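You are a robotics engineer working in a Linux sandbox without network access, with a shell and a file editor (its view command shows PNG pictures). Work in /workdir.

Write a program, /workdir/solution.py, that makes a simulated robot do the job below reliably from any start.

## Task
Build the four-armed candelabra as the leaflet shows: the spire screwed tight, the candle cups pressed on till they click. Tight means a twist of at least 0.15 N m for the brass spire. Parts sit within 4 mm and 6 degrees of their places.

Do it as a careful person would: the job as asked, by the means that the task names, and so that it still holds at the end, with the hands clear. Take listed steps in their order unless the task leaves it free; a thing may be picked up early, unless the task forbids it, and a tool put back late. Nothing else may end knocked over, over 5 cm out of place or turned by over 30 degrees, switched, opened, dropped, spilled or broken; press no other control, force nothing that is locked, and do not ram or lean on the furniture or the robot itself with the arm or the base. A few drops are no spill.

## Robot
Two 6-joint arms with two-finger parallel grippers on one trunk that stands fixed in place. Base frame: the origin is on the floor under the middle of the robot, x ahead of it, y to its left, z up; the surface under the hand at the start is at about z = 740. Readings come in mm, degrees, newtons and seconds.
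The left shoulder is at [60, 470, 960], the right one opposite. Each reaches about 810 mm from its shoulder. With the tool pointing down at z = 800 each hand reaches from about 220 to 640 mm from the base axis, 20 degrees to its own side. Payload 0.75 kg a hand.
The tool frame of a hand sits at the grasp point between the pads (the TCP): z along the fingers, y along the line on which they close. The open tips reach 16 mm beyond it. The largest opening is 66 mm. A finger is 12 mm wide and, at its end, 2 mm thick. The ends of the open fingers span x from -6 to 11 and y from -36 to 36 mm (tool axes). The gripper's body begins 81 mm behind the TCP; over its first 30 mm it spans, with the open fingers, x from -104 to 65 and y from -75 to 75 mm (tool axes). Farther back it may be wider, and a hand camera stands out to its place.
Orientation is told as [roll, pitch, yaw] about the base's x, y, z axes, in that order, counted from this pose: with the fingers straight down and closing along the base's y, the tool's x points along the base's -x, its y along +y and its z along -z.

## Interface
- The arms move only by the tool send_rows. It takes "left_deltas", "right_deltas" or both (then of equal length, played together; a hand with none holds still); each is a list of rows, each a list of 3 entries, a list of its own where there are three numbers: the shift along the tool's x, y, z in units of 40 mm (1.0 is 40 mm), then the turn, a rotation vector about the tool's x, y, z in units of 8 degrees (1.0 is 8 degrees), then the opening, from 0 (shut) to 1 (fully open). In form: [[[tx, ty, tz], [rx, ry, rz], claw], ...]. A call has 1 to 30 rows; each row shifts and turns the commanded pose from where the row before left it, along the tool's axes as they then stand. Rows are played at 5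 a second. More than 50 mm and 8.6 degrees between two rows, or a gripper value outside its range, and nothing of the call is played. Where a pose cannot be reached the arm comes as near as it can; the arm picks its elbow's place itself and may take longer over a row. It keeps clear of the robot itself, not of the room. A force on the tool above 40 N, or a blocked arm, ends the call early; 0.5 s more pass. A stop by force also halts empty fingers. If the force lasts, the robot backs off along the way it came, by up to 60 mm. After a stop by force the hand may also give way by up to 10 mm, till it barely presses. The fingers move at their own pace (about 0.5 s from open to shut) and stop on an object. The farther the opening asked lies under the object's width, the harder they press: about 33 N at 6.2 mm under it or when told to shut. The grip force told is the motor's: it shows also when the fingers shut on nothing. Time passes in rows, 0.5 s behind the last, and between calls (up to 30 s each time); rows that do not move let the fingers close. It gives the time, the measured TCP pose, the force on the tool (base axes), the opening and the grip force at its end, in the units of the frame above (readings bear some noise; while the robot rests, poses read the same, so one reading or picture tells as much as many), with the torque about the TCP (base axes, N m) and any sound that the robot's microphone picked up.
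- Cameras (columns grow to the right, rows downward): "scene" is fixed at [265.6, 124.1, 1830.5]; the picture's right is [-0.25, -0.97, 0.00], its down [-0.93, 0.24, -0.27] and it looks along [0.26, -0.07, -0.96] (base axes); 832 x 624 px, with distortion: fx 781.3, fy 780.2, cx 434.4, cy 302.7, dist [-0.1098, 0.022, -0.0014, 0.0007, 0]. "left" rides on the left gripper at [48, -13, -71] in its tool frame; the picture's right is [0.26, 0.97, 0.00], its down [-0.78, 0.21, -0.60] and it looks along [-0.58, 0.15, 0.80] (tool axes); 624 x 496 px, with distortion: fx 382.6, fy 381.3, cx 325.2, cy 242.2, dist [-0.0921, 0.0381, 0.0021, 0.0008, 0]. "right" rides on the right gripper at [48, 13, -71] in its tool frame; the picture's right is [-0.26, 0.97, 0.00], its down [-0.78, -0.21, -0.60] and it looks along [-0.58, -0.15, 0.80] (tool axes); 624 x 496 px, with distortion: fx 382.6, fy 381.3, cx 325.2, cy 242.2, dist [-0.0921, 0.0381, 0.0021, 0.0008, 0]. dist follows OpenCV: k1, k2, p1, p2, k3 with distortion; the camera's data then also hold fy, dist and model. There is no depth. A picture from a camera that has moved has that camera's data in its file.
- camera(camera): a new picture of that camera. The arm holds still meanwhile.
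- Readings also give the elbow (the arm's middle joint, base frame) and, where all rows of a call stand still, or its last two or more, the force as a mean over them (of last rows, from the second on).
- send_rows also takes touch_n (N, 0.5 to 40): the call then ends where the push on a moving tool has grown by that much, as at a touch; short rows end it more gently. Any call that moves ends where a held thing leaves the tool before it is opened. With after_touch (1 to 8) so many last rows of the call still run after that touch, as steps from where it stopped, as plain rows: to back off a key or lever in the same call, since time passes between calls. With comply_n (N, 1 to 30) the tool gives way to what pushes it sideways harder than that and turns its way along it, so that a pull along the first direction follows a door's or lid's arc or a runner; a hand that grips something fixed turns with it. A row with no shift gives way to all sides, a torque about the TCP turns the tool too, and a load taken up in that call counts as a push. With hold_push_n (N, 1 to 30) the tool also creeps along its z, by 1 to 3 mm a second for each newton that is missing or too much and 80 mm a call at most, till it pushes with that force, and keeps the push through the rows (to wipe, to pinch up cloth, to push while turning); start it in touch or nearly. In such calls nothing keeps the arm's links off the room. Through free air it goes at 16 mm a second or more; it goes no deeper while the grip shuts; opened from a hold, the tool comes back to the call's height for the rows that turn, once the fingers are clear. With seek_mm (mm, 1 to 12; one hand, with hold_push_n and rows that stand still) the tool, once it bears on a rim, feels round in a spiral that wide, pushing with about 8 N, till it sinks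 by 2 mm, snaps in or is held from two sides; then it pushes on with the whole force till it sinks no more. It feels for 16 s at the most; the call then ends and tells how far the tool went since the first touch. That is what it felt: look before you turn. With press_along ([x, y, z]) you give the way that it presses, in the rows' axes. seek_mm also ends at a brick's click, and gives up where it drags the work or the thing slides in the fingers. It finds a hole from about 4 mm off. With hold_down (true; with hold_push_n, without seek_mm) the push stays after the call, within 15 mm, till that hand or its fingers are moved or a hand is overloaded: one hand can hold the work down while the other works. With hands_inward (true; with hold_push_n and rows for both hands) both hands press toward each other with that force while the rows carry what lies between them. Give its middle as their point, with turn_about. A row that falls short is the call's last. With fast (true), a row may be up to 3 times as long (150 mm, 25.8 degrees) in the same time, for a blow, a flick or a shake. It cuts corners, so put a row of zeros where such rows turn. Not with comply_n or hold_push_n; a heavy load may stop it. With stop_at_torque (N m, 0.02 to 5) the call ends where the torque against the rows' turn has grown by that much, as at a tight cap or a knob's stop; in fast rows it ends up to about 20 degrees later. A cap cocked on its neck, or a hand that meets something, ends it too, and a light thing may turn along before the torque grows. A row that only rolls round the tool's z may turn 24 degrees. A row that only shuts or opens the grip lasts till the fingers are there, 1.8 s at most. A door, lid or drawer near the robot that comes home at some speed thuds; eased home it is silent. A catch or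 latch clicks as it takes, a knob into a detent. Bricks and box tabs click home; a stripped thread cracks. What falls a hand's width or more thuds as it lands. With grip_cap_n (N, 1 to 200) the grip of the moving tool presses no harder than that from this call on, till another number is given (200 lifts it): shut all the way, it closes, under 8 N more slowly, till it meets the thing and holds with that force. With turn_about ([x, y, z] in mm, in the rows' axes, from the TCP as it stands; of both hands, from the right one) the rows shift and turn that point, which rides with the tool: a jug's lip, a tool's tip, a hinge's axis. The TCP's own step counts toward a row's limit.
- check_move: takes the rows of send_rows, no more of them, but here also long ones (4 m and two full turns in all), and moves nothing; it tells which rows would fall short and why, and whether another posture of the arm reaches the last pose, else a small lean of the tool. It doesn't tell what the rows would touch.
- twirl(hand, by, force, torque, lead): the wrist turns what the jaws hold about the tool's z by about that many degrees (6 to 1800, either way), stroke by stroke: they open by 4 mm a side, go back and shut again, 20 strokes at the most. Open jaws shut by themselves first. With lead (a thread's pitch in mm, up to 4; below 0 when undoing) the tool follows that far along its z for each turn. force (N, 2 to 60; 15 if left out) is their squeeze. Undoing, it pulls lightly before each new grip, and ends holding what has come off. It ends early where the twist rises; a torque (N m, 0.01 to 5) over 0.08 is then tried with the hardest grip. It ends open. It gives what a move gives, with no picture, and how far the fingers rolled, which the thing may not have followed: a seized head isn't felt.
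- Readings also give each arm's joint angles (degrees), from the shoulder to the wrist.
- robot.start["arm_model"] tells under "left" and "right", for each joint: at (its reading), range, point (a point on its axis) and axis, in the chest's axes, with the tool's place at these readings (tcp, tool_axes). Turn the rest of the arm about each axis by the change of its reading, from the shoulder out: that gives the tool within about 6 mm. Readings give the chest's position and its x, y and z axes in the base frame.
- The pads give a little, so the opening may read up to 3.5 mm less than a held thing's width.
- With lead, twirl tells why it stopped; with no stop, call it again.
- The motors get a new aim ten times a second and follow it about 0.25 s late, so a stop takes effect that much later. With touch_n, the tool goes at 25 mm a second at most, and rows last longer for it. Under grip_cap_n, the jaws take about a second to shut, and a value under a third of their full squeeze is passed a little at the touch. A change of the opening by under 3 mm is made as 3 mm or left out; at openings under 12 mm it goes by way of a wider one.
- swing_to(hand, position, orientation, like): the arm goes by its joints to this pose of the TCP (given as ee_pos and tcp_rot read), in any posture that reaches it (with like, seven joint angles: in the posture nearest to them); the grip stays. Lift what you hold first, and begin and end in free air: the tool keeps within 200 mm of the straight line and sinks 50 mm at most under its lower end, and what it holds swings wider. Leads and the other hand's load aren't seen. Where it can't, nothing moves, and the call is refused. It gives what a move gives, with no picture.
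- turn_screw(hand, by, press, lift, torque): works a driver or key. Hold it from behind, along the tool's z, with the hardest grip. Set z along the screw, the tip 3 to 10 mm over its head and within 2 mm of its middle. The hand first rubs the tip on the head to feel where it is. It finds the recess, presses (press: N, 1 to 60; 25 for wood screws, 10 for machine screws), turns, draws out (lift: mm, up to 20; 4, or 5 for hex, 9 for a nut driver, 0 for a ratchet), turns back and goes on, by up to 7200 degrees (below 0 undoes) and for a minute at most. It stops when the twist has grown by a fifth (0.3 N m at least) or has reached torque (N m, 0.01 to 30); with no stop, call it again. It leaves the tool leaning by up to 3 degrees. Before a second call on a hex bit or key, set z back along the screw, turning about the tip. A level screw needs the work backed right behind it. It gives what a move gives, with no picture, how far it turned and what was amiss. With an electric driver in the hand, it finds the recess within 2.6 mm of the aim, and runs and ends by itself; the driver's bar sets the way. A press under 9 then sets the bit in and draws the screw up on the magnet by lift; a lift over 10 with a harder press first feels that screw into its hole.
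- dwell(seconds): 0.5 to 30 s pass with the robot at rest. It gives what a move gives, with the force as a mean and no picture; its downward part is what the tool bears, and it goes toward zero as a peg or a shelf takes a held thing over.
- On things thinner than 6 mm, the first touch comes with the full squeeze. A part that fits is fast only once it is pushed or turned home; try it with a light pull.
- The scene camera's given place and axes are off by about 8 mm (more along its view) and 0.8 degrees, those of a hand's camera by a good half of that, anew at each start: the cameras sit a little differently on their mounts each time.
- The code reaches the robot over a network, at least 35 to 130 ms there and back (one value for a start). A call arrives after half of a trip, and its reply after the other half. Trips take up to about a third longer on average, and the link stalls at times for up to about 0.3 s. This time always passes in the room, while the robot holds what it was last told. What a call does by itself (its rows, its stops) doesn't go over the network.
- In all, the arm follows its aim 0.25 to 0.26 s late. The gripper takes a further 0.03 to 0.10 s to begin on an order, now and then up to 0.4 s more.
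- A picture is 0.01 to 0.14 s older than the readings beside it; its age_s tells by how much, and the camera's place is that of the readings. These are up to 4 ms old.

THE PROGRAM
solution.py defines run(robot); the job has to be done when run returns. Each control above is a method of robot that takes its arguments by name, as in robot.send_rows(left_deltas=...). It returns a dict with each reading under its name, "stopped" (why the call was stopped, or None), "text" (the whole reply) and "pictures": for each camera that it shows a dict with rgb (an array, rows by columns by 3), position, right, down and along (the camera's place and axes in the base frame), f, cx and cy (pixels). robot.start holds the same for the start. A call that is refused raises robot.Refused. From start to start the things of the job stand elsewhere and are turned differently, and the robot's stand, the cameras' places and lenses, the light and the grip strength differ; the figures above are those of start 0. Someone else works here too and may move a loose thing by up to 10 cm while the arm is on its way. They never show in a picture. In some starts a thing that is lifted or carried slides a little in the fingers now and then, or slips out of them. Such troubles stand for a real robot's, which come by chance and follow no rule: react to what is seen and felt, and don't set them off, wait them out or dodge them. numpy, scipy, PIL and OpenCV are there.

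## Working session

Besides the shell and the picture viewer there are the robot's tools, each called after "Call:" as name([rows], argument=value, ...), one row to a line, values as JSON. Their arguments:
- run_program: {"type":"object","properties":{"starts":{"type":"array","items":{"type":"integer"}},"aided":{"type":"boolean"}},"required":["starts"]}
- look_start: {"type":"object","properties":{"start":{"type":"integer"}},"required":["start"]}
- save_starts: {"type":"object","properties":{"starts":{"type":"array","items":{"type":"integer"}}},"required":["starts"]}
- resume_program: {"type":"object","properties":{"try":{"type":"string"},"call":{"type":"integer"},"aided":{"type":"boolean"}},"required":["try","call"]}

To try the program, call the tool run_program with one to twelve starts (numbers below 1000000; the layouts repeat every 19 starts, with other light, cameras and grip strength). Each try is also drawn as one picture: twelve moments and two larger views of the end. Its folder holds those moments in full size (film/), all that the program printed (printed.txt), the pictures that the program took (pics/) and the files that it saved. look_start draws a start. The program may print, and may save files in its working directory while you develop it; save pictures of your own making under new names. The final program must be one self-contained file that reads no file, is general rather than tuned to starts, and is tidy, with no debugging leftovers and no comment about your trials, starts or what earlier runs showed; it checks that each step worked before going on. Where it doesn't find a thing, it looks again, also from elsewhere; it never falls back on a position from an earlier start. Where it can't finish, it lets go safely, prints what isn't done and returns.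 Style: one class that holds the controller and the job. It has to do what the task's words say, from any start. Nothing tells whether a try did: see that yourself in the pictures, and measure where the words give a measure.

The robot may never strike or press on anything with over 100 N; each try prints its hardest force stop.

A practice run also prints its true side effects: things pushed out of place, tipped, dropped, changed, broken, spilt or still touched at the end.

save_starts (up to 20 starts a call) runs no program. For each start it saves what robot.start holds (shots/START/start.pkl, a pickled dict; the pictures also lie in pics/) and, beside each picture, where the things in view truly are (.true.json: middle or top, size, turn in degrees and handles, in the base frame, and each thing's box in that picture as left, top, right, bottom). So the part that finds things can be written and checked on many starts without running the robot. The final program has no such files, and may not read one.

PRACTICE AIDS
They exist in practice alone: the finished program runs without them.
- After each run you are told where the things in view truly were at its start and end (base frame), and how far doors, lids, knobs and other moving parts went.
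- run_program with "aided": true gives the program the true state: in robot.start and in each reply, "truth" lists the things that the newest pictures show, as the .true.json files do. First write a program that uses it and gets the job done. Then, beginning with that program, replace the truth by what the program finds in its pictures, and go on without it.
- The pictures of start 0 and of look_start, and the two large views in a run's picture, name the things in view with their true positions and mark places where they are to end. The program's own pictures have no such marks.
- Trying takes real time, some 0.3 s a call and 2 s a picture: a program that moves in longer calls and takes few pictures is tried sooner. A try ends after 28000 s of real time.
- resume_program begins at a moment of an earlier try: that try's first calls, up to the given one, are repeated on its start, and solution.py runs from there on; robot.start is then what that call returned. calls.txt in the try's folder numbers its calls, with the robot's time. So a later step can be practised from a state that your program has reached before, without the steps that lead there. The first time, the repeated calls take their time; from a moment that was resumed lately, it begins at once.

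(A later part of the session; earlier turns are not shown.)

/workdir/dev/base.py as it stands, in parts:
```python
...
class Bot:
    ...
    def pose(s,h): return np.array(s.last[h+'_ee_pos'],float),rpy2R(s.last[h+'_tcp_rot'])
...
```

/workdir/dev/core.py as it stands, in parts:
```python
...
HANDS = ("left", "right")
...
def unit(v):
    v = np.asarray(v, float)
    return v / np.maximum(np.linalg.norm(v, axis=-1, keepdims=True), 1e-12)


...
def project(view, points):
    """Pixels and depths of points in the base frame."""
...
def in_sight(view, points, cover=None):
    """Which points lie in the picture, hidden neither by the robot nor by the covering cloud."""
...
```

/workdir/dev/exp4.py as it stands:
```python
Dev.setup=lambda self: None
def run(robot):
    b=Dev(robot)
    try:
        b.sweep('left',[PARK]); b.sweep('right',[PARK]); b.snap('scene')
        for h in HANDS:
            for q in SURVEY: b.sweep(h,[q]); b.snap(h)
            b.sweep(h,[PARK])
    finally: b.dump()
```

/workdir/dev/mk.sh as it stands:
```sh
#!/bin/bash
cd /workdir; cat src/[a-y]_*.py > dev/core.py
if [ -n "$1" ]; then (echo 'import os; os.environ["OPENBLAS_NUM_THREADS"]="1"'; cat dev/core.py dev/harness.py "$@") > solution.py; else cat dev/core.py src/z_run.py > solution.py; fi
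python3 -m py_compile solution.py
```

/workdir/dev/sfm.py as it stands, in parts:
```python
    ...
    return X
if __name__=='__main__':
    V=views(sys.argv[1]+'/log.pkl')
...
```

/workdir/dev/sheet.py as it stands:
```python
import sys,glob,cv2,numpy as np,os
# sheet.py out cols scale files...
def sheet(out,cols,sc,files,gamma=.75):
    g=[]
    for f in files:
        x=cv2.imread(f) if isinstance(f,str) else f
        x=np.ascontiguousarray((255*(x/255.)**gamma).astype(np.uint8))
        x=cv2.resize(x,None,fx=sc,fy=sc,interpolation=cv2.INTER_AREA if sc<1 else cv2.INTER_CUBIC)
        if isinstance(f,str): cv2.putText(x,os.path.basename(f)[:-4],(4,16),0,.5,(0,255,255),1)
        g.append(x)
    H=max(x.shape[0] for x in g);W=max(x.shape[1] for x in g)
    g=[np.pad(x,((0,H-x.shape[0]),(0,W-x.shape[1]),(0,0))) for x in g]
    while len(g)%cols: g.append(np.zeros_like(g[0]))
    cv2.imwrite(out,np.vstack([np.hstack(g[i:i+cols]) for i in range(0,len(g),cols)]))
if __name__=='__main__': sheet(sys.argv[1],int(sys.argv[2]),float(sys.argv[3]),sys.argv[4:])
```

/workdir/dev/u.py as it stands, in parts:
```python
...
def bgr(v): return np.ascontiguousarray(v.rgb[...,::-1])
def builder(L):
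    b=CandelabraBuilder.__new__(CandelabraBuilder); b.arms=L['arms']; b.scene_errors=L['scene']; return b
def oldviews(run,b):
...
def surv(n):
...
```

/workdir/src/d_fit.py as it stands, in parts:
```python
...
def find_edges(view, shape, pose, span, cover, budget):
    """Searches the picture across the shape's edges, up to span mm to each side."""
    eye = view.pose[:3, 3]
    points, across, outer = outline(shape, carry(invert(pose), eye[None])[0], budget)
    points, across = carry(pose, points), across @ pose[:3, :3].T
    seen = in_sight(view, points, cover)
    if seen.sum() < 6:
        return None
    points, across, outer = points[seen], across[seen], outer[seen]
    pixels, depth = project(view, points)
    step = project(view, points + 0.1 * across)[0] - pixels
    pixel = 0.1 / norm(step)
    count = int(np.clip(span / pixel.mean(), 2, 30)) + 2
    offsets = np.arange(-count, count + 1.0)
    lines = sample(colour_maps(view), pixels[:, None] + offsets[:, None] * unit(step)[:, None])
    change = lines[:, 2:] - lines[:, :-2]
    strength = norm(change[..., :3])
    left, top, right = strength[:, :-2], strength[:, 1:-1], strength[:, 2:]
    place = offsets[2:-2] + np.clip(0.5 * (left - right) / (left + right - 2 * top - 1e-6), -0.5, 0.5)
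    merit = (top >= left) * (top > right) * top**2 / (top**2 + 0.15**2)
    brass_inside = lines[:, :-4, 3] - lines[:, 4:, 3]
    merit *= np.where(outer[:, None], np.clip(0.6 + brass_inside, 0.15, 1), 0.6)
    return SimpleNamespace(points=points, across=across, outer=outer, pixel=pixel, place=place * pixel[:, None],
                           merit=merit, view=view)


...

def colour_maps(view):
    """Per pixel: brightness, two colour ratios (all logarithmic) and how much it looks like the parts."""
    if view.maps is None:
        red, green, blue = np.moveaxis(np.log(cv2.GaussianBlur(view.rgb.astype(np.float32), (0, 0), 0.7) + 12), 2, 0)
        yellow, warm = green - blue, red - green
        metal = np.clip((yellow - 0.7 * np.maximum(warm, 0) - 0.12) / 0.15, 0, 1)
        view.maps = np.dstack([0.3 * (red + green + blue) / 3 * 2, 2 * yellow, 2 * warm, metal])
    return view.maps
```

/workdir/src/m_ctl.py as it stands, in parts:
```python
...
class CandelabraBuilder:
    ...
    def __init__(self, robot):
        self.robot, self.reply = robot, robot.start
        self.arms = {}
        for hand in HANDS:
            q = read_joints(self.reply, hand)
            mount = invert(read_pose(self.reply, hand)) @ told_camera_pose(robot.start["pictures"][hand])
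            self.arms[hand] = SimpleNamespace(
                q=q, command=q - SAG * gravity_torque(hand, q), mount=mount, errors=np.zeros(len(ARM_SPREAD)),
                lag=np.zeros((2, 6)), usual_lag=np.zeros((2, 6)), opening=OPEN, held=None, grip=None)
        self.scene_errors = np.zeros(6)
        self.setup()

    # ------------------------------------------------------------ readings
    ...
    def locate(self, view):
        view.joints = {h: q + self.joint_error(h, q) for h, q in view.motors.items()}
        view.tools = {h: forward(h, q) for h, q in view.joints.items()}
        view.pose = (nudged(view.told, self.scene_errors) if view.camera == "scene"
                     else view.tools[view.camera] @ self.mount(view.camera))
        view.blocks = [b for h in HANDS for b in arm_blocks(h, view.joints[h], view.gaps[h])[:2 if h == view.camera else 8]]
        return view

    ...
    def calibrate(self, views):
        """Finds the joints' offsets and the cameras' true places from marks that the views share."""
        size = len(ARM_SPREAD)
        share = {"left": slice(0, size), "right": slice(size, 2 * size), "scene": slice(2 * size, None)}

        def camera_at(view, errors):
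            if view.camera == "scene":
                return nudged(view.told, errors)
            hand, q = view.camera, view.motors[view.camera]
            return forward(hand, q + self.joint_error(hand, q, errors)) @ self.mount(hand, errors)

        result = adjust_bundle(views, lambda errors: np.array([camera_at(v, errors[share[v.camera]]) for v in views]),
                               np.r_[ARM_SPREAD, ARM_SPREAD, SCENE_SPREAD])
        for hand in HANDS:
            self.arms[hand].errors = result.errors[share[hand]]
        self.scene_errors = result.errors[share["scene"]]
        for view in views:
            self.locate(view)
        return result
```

View /workdir/view/a.png

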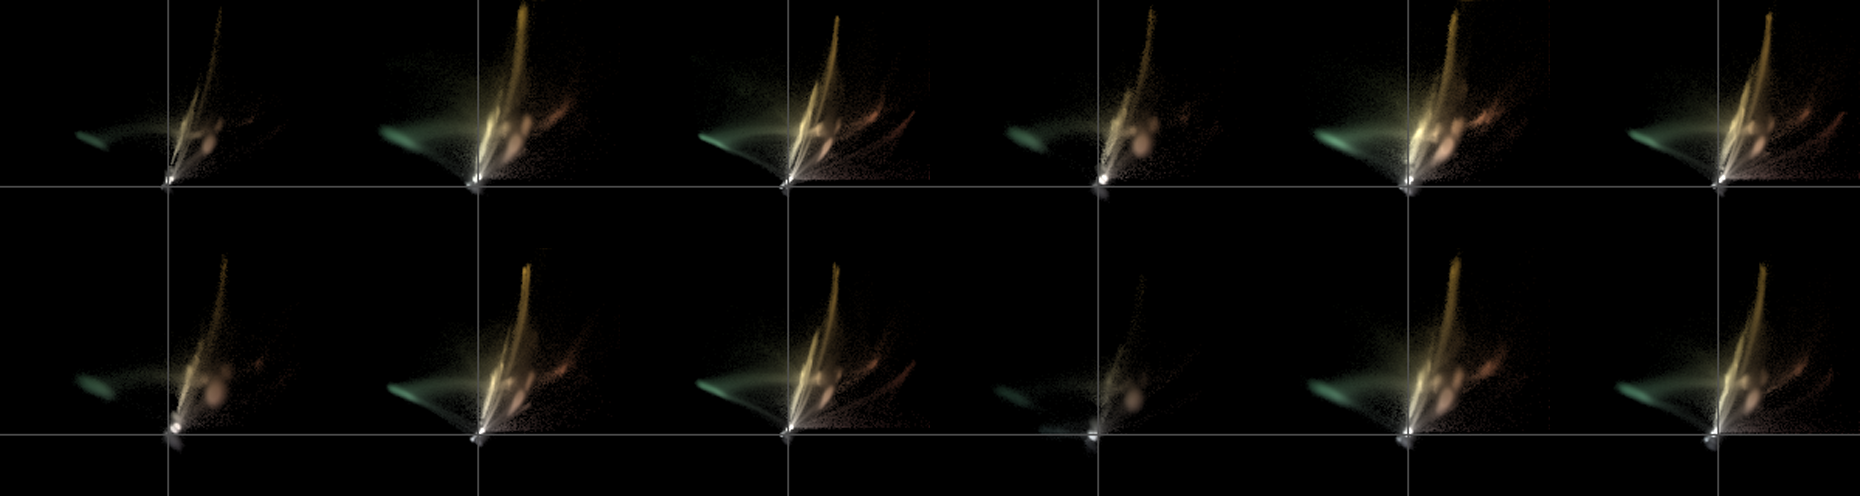

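View /workdir/view/b.png

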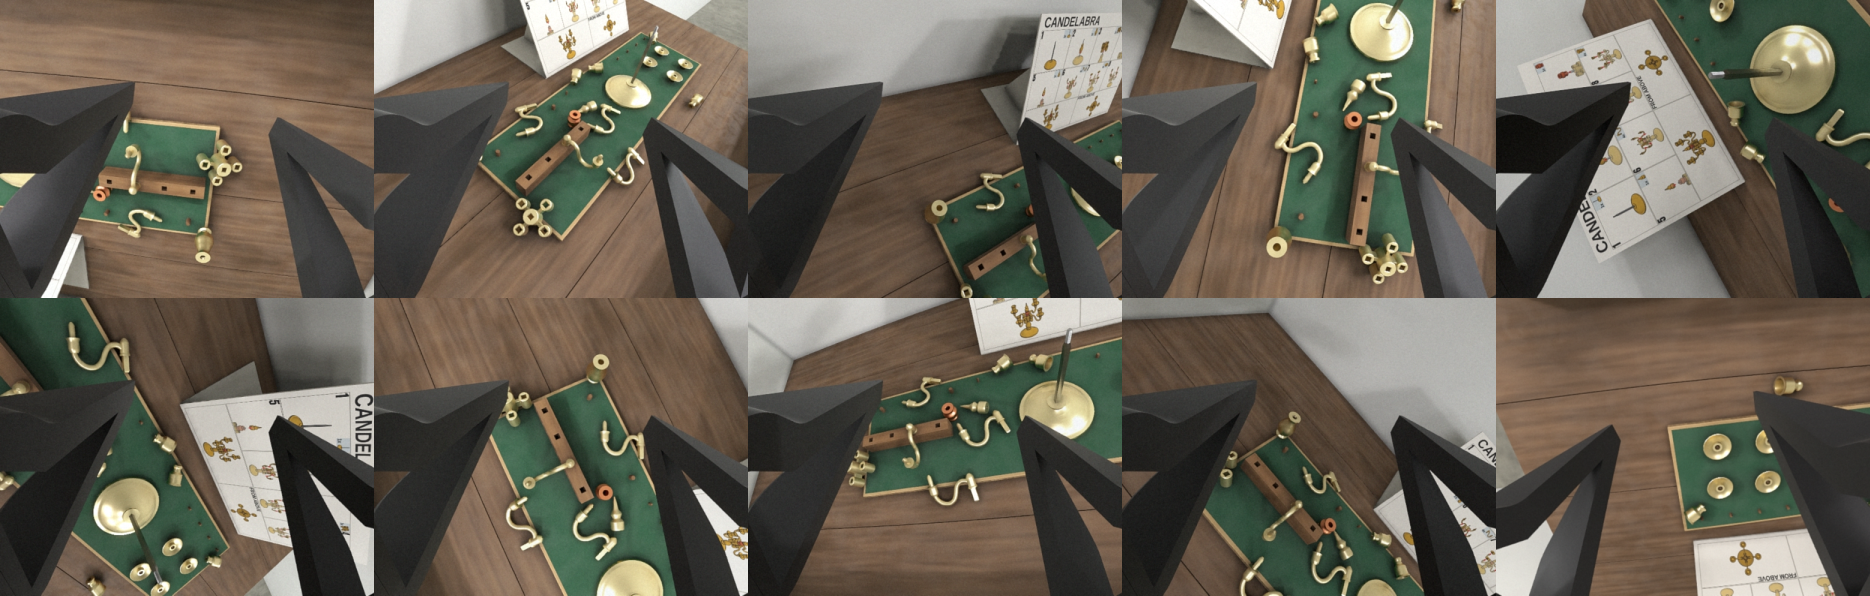

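```bash
cd /workdir; cat > dev/top.py <<'E'
from u import *
def top(V,z,xr=(150,800),yr=(-520,520),sc=1.8):
    xs=np.arange(xr[1],xr[0],-1/sc); ys=np.arange(yr[1],yr[0],-1/sc); Y,X=np.meshgrid(ys,xs); P=np.c_[X.ravel(),Y.ravel(),np.full(X.size,z)]
    st=[]
    for v in V:
        p,d=project(v,P); ok=cv2.resize(in_sight(v,P.reshape(X.shape+(3,))[::4,::4].reshape(-1,3)).reshape(X[::4,::4].shape).astype(np.uint8),X.shape[::-1],interpolation=0)>0
        im=cv2.remap(bgr(v),p.reshape(X.shape+(2,)).astype(np.float32),None,1).astype(np.float32); w=ok*((v.lens[0,0]/d)**4*ray_down(v,P)**4).reshape(X.shape)
        st.append((im*w[...,None],w))
    im=(sum(a for a,w in st)/(sum(w for a,w in st)[...,None]+1e-9)).astype(np.uint8)
    for x in range(200,800,50): i=int((xr[1]-x)*sc); im[i,::3]=(255,255,0) if i<len(im) else 0; cv2.putText(im,str(x),(0,i),0,.45,(0,255,255),1)
    for y in range(-500,520,50): i=int((yr[1]-y)*sc); im[::3,i]=(255,255,0); cv2.putText(im,str(y),(i,12),0,.45,(0,255,255),1)
    return im
def ray_down(v,P): return np.abs(unit(P-v.pose[:3,3])[:,2])
if __name__=='__main__':
    L,b=surv(int(sys.argv[1])); cv2.imwrite('view/a.png',top(L['views'],float(sys.argv[2])))
E
python3 dev/top.py 23 757; python3 - <<'E'
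import sys; sys.path.insert(0,'dev')
from u import *
for n in range(19,29):
    L,b=surv(n); m=L['marks']; m=m[(m[:,2]>790)&(abs(m[:,0]-286-.58*m[:,2])<25)]
    A=np.c_[np.ones(len(m)),m[:,1],m[:,2]-740]; w=np.ones(len(m))
    for i in range(10): c=np.linalg.lstsq(A*w[:,None],m[:,0]*w,rcond=None)[0]; w=1/np.sqrt(1+((A@c-m[:,0])/.7)**2)
    g=m[w>.5]; print(n,len(g),c*[1,57.3,100],g.min(0),g.max(0),'pan',np.mean([t['centre'] for t in L['truth'] if 'pan' in t['name']],0))
E
```

```text
19 402 [728.6  -0.1  56.8] [ 756.2 -212.1  790.5] [ 878.7  182.3 1003.8] pan [ 494.5 -225.   765. ]Traceback (most recent call last):
  File "<stdin>", line 7, in <module>
    return umr_minimum(a, axis, None, out, keepdims, initial, where)
ValueError: zero-size array to reduction operation minimum which has no identity
```

View /workdir/view/a.png

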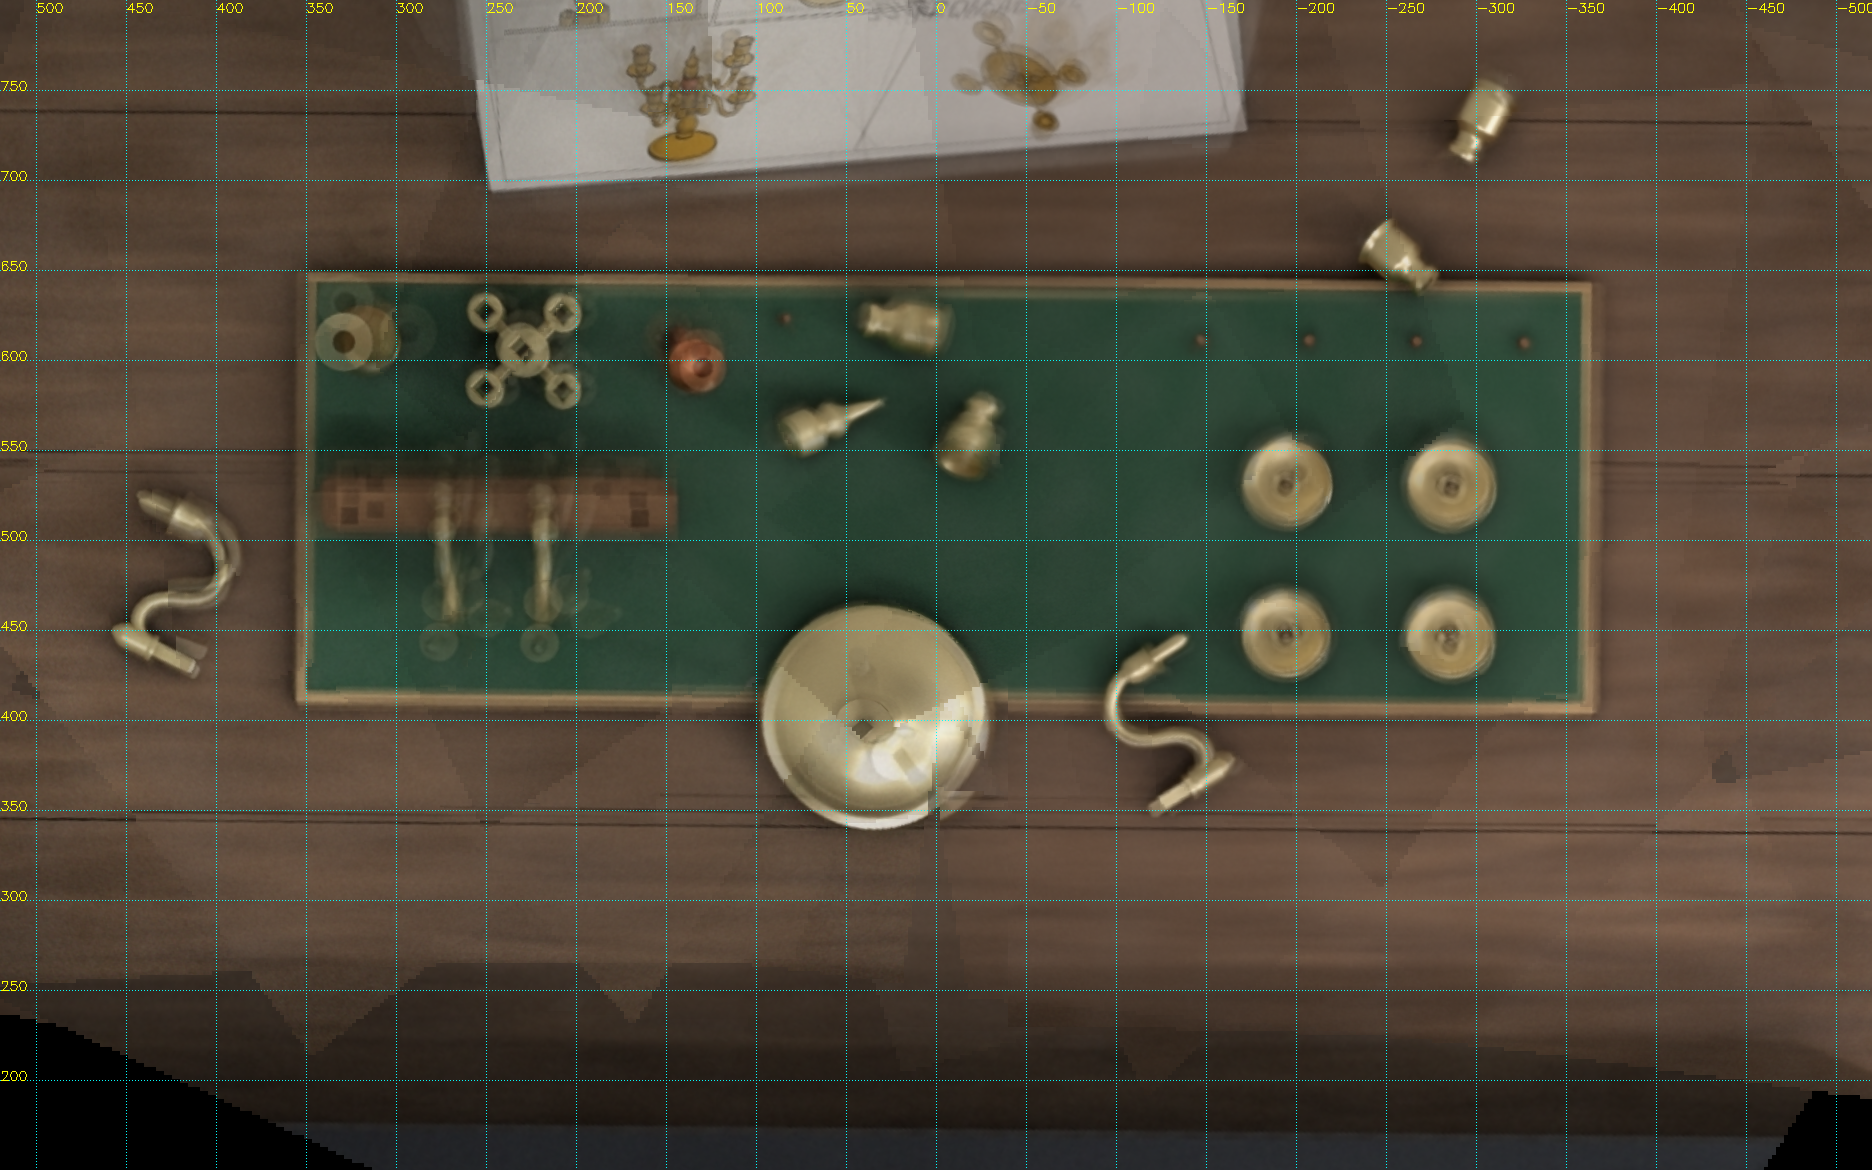

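```bash
cd /workdir; python3 - <<'E'
s=open('src/d_fit.py').read()
s=s[:s.index('def colour_maps')]
s+='''def colour_ratios(rgb):
    """Logarithmic brightness, warmth (red over green) and yellowness (green over blue)."""
    red, green, blue = np.moveaxis(np.log(cv2.GaussianBlur(rgb.astype(np.float32), (0, 0), 0.7) + 6), 2, 0)
    return (red + green + blue) / 3, red - green, green - blue


def colour_cast(views):
    """A camera's cast, from how the wooden table looks to it."""
    _, warm, yellow = colour_ratios(np.vstack([v.rgb[::3, ::3] for v in views]))
    wood = (np.abs(warm - 0.32) < 0.14) & (np.abs(yellow - 0.3) < 0.14)
    return float(np.median(warm[wood])) - 0.31, float(np.median(yellow[wood])) - 0.30


def colour_maps(view):
    """Per pixel: three colour measures for edges, and how much it looks like brass (1) or copper (-1)."""
    if view.maps is None:
        bright, warm, yellow = colour_ratios(view.rgb)
        warm, yellow = warm - view.cast[0], yellow - view.cast[1]
        border = np.interp(warm, [-0.9, -0.5, -0.3, -0.05, 0.04, 0.19, 0.3, 0.45, 0.65],
                           [0.62, 0.52, 0.44, 0.12, 0.12, 0.42, 0.56, 0.64, 1.0])
        brass = np.clip(0.5 + (yellow - border) / 0.12, 0, 1) * np.clip((bright - 2.9) * 2, 0, 1)
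        brass = np.maximum(brass, 0.5 * (view.rgb.min(2) > 245))
        copper = np.clip((warm - 0.3 - 0.35 * yellow) / 0.08, 0, 1) * (warm > 0.3)
        view.maps = np.dstack([0.6 * bright, 2 * yellow, 2 * warm, brass - copper]).astype(np.float32)
    return view.maps
'''
s=s.replace("brass_inside = lines[:, :-4, 3] - lines[:, 4:, 3]","brass_inside = np.abs(lines[:, :-4, 3]) - np.abs(lines[:, 4:, 3])")
open('src/d_fit.py','w').write(s)
s=open('src/m_ctl.py').read()
s=s.replace("        view.blocks = [b","        view.cast = self.casts[view.camera]\n        view.blocks = self.screens + [b")
s=s.replace("        self.scene_errors = np.zeros(6)\n","        self.scene_errors = np.zeros(6)\n        self.casts, self.screens = dict.fromkeys(HANDS + ('scene',), (0.0, 0.0)), []\n")
s=s.replace("        for view in views:\n            self.locate(view)","        self.casts = {camera: colour_cast([v for v in views if v.camera == camera]) for camera in share}\n        for view in views:\n            self.locate(view)")
open('src/m_ctl.py','w').write(s)
s=open('dev/u.py').read()
s=s.replace("b.scene_errors=L['scene']; return b","b.scene_errors=L['scene']; b.screens=[]; b.casts={c:colour_cast([v for v in L['views'][:19] if v.camera==c]) for c in ('scene',)+HANDS}; return b")
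open('dev/u.py','w').write(s)
E
dev/mk.sh dev/exp4.py; python3 - <<'E'
import sys; sys.path.insert(0,'dev')
from u import *
ims=[]
for n,k in ((19,9),(21,4),(24,7),(28,17),(22,13),(27,8)):
    L,b=surv(n); v=L['views'][k]; m=colour_maps(v)[...,3]; print({c:np.round(x,2).tolist() for c,x in b.casts.items()})
    ims+=[bgr(v),np.dstack([m.clip(0,1),m.clip(0,1),abs(m)])*255]
sheet('view/a.png',4,.78,ims,gamma=1)
E
```

```text
{'scene': [-0.1, -0.08], 'left': [-0.11, -0.08], 'right': [-0.1, -0.09]}
{'scene': [-0.08, -0.08], 'left': [-0.1, -0.09], 'right': [-0.09, -0.09]}
{'scene': [-0.07, -0.09], 'left': [-0.09, -0.11], 'right': [-0.1, -0.1]}
{'scene': [-0.12, -0.12], 'left': [-0.11, -0.11], 'right': [-0.12, -0.11]}
{'scene': [-0.12, -0.12], 'left': [-0.12, -0.11], 'right': [-0.09, -0.11]}
{'scene': [-0.05, -0.09], 'left': [-0.09, -0.07], 'right': [-0.09, -0.09]}
```

View /workdir/view/a.png

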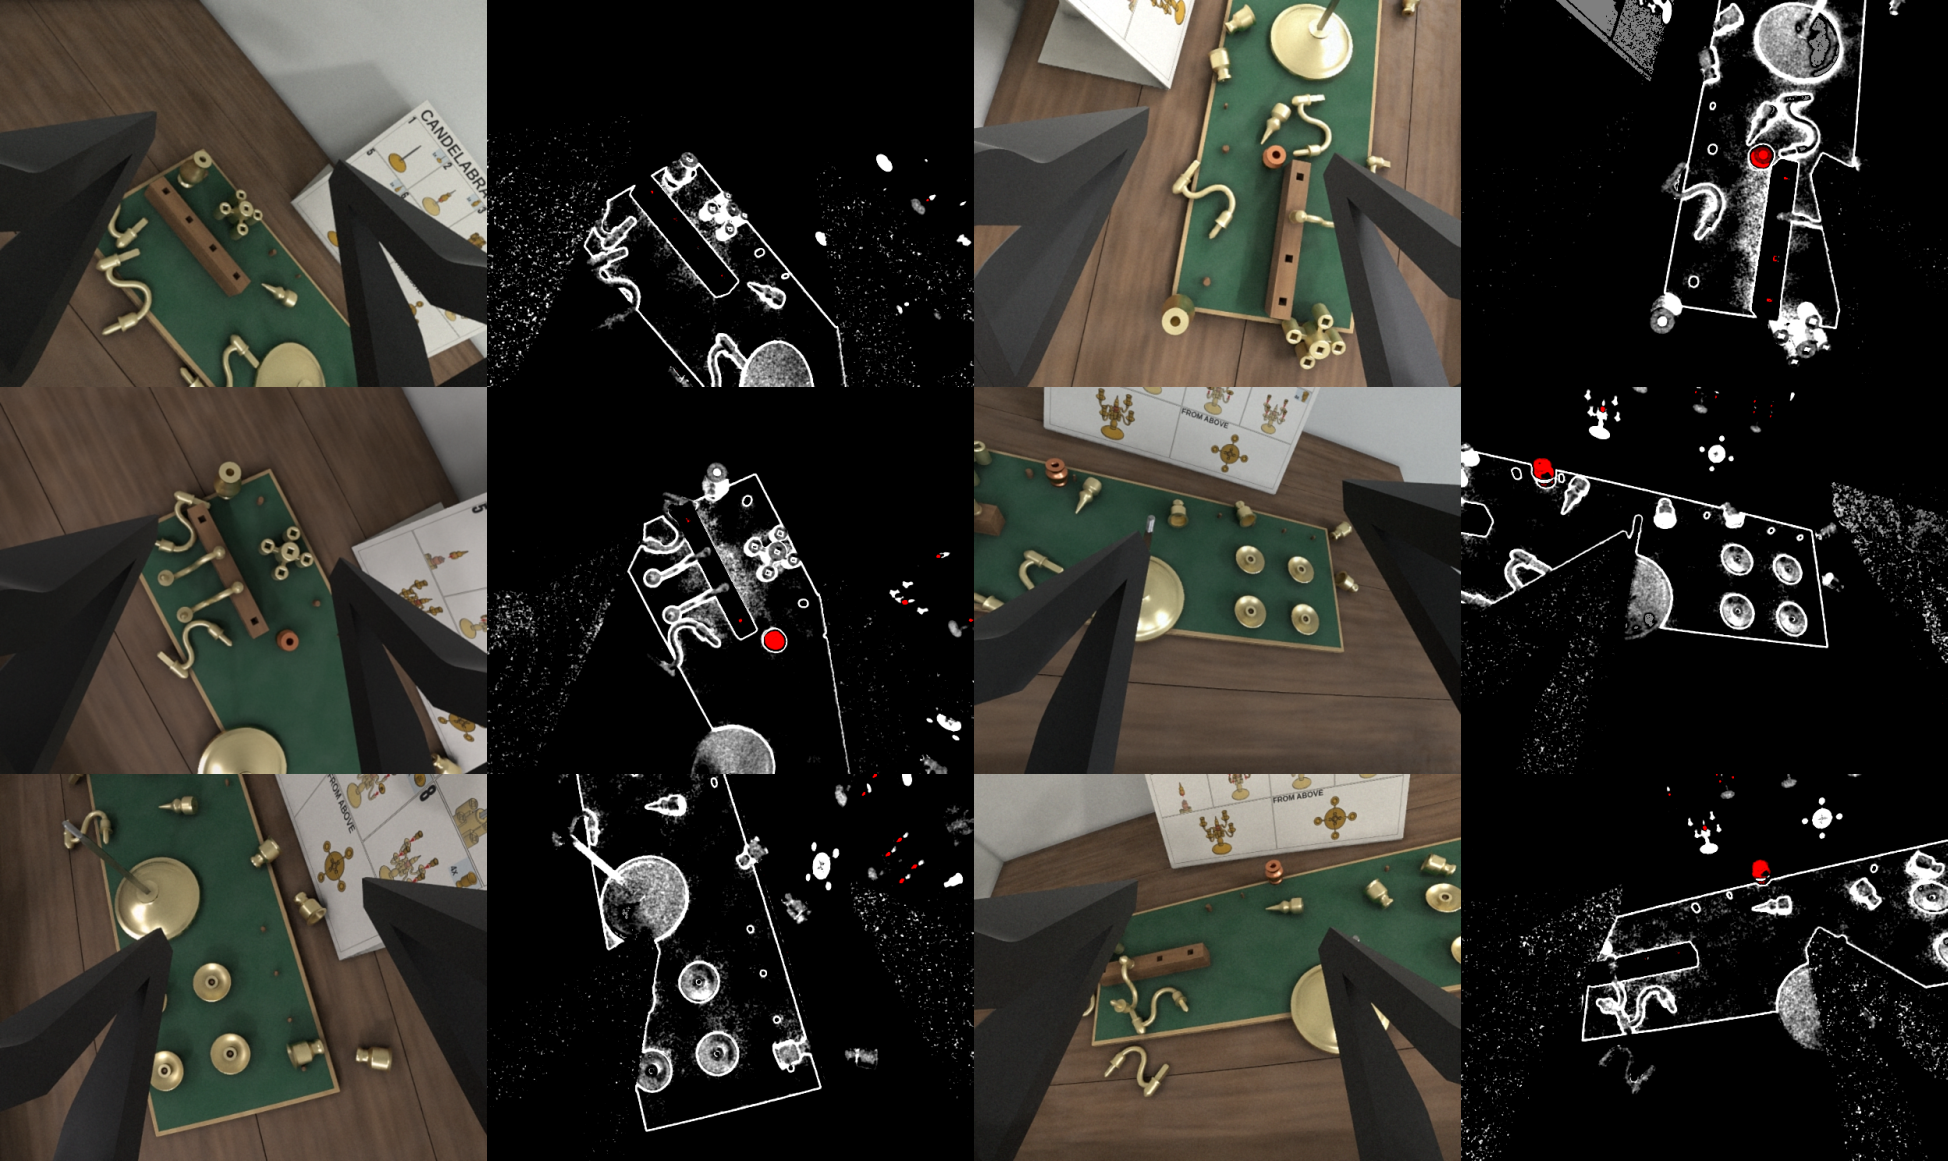

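```bash
cd /workdir; python3 - <<'E'
s=open('src/d_fit.py').read()
s=s.replace("""(np.abs(warm - 0.32) < 0.14) & (np.abs(yellow - 0.3) < 0.14)""","(np.abs(warm - 0.22) < 0.1) & (np.abs(yellow - 0.2) < 0.1)").replace("- 0.31, float","- 0.21, float").replace("- 0.30\n","- 0.2\n")
a=s.index("        border ="); b=s.index("        view.maps = np.dstack")
s=s[:a]+'''        border = np.interp(warm, [-0.5, -0.25, -0.08, -0.02, 0.03, 0.12, 0.2, 0.3, 0.45],
                           [0.4, 0.35, 0.28, 0.12, 0.12, 0.28, 0.37, 0.44, 0.7])
        brass = np.clip(0.5 + (yellow - border) / 0.07, 0, 1) * np.clip((bright - 3.2) * 2, 0, 1)
        brass = np.maximum(brass, 0.5 * (view.rgb.min(2) > 235))
        copper = np.clip((warm - 0.2 - 0.35 * np.maximum(yellow, 0.2)) / 0.06, 0, 1) * np.clip((bright - 3.2) * 2, 0, 1)
'''+s[b:]
s=s.replace("2 * yellow, 2 * warm","2.5 * yellow, 2 * warm")
open('src/d_fit.py','w').write(s)
E
dev/mk.sh dev/exp4.py; cat > dev/col2.py <<'E'
from u import *
ims=[]
for n,k in ((19,9),(21,4),(24,7),(28,17),(22,13),(27,8)):
    L,b=surv(n); v=L['views'][k]; m=colour_maps(v)[...,3]; print({c:np.round(x,2).tolist() for c,x in b.casts.items()})
    ims+=[np.dstack([m.clip(0,1),m.clip(0,1),abs(m)])*255]
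sheet('view/a.png',3,1,ims,gamma=1)
E
python3 dev/col2.py
```

```text
{'scene': [0.0, 0.01], 'left': [-0.02, 0.02], 'right': [-0.0, 0.01]}
{'scene': [0.02, 0.02], 'left': [-0.0, 0.01], 'right': [0.01, 0.01]}
{'scene': [0.03, 0.01], 'left': [0.0, -0.02], 'right': [-0.0, 0.0]}
{'scene': [-0.03, -0.02], 'left': [-0.01, -0.01], 'right': [-0.03, -0.02]}
{'scene': [-0.03, -0.03], 'left': [-0.03, -0.02], 'right': [0.0, -0.01]}
{'scene': [0.05, 0.01], 'left': [0.01, 0.03], 'right': [0.01, 0.0]}
```

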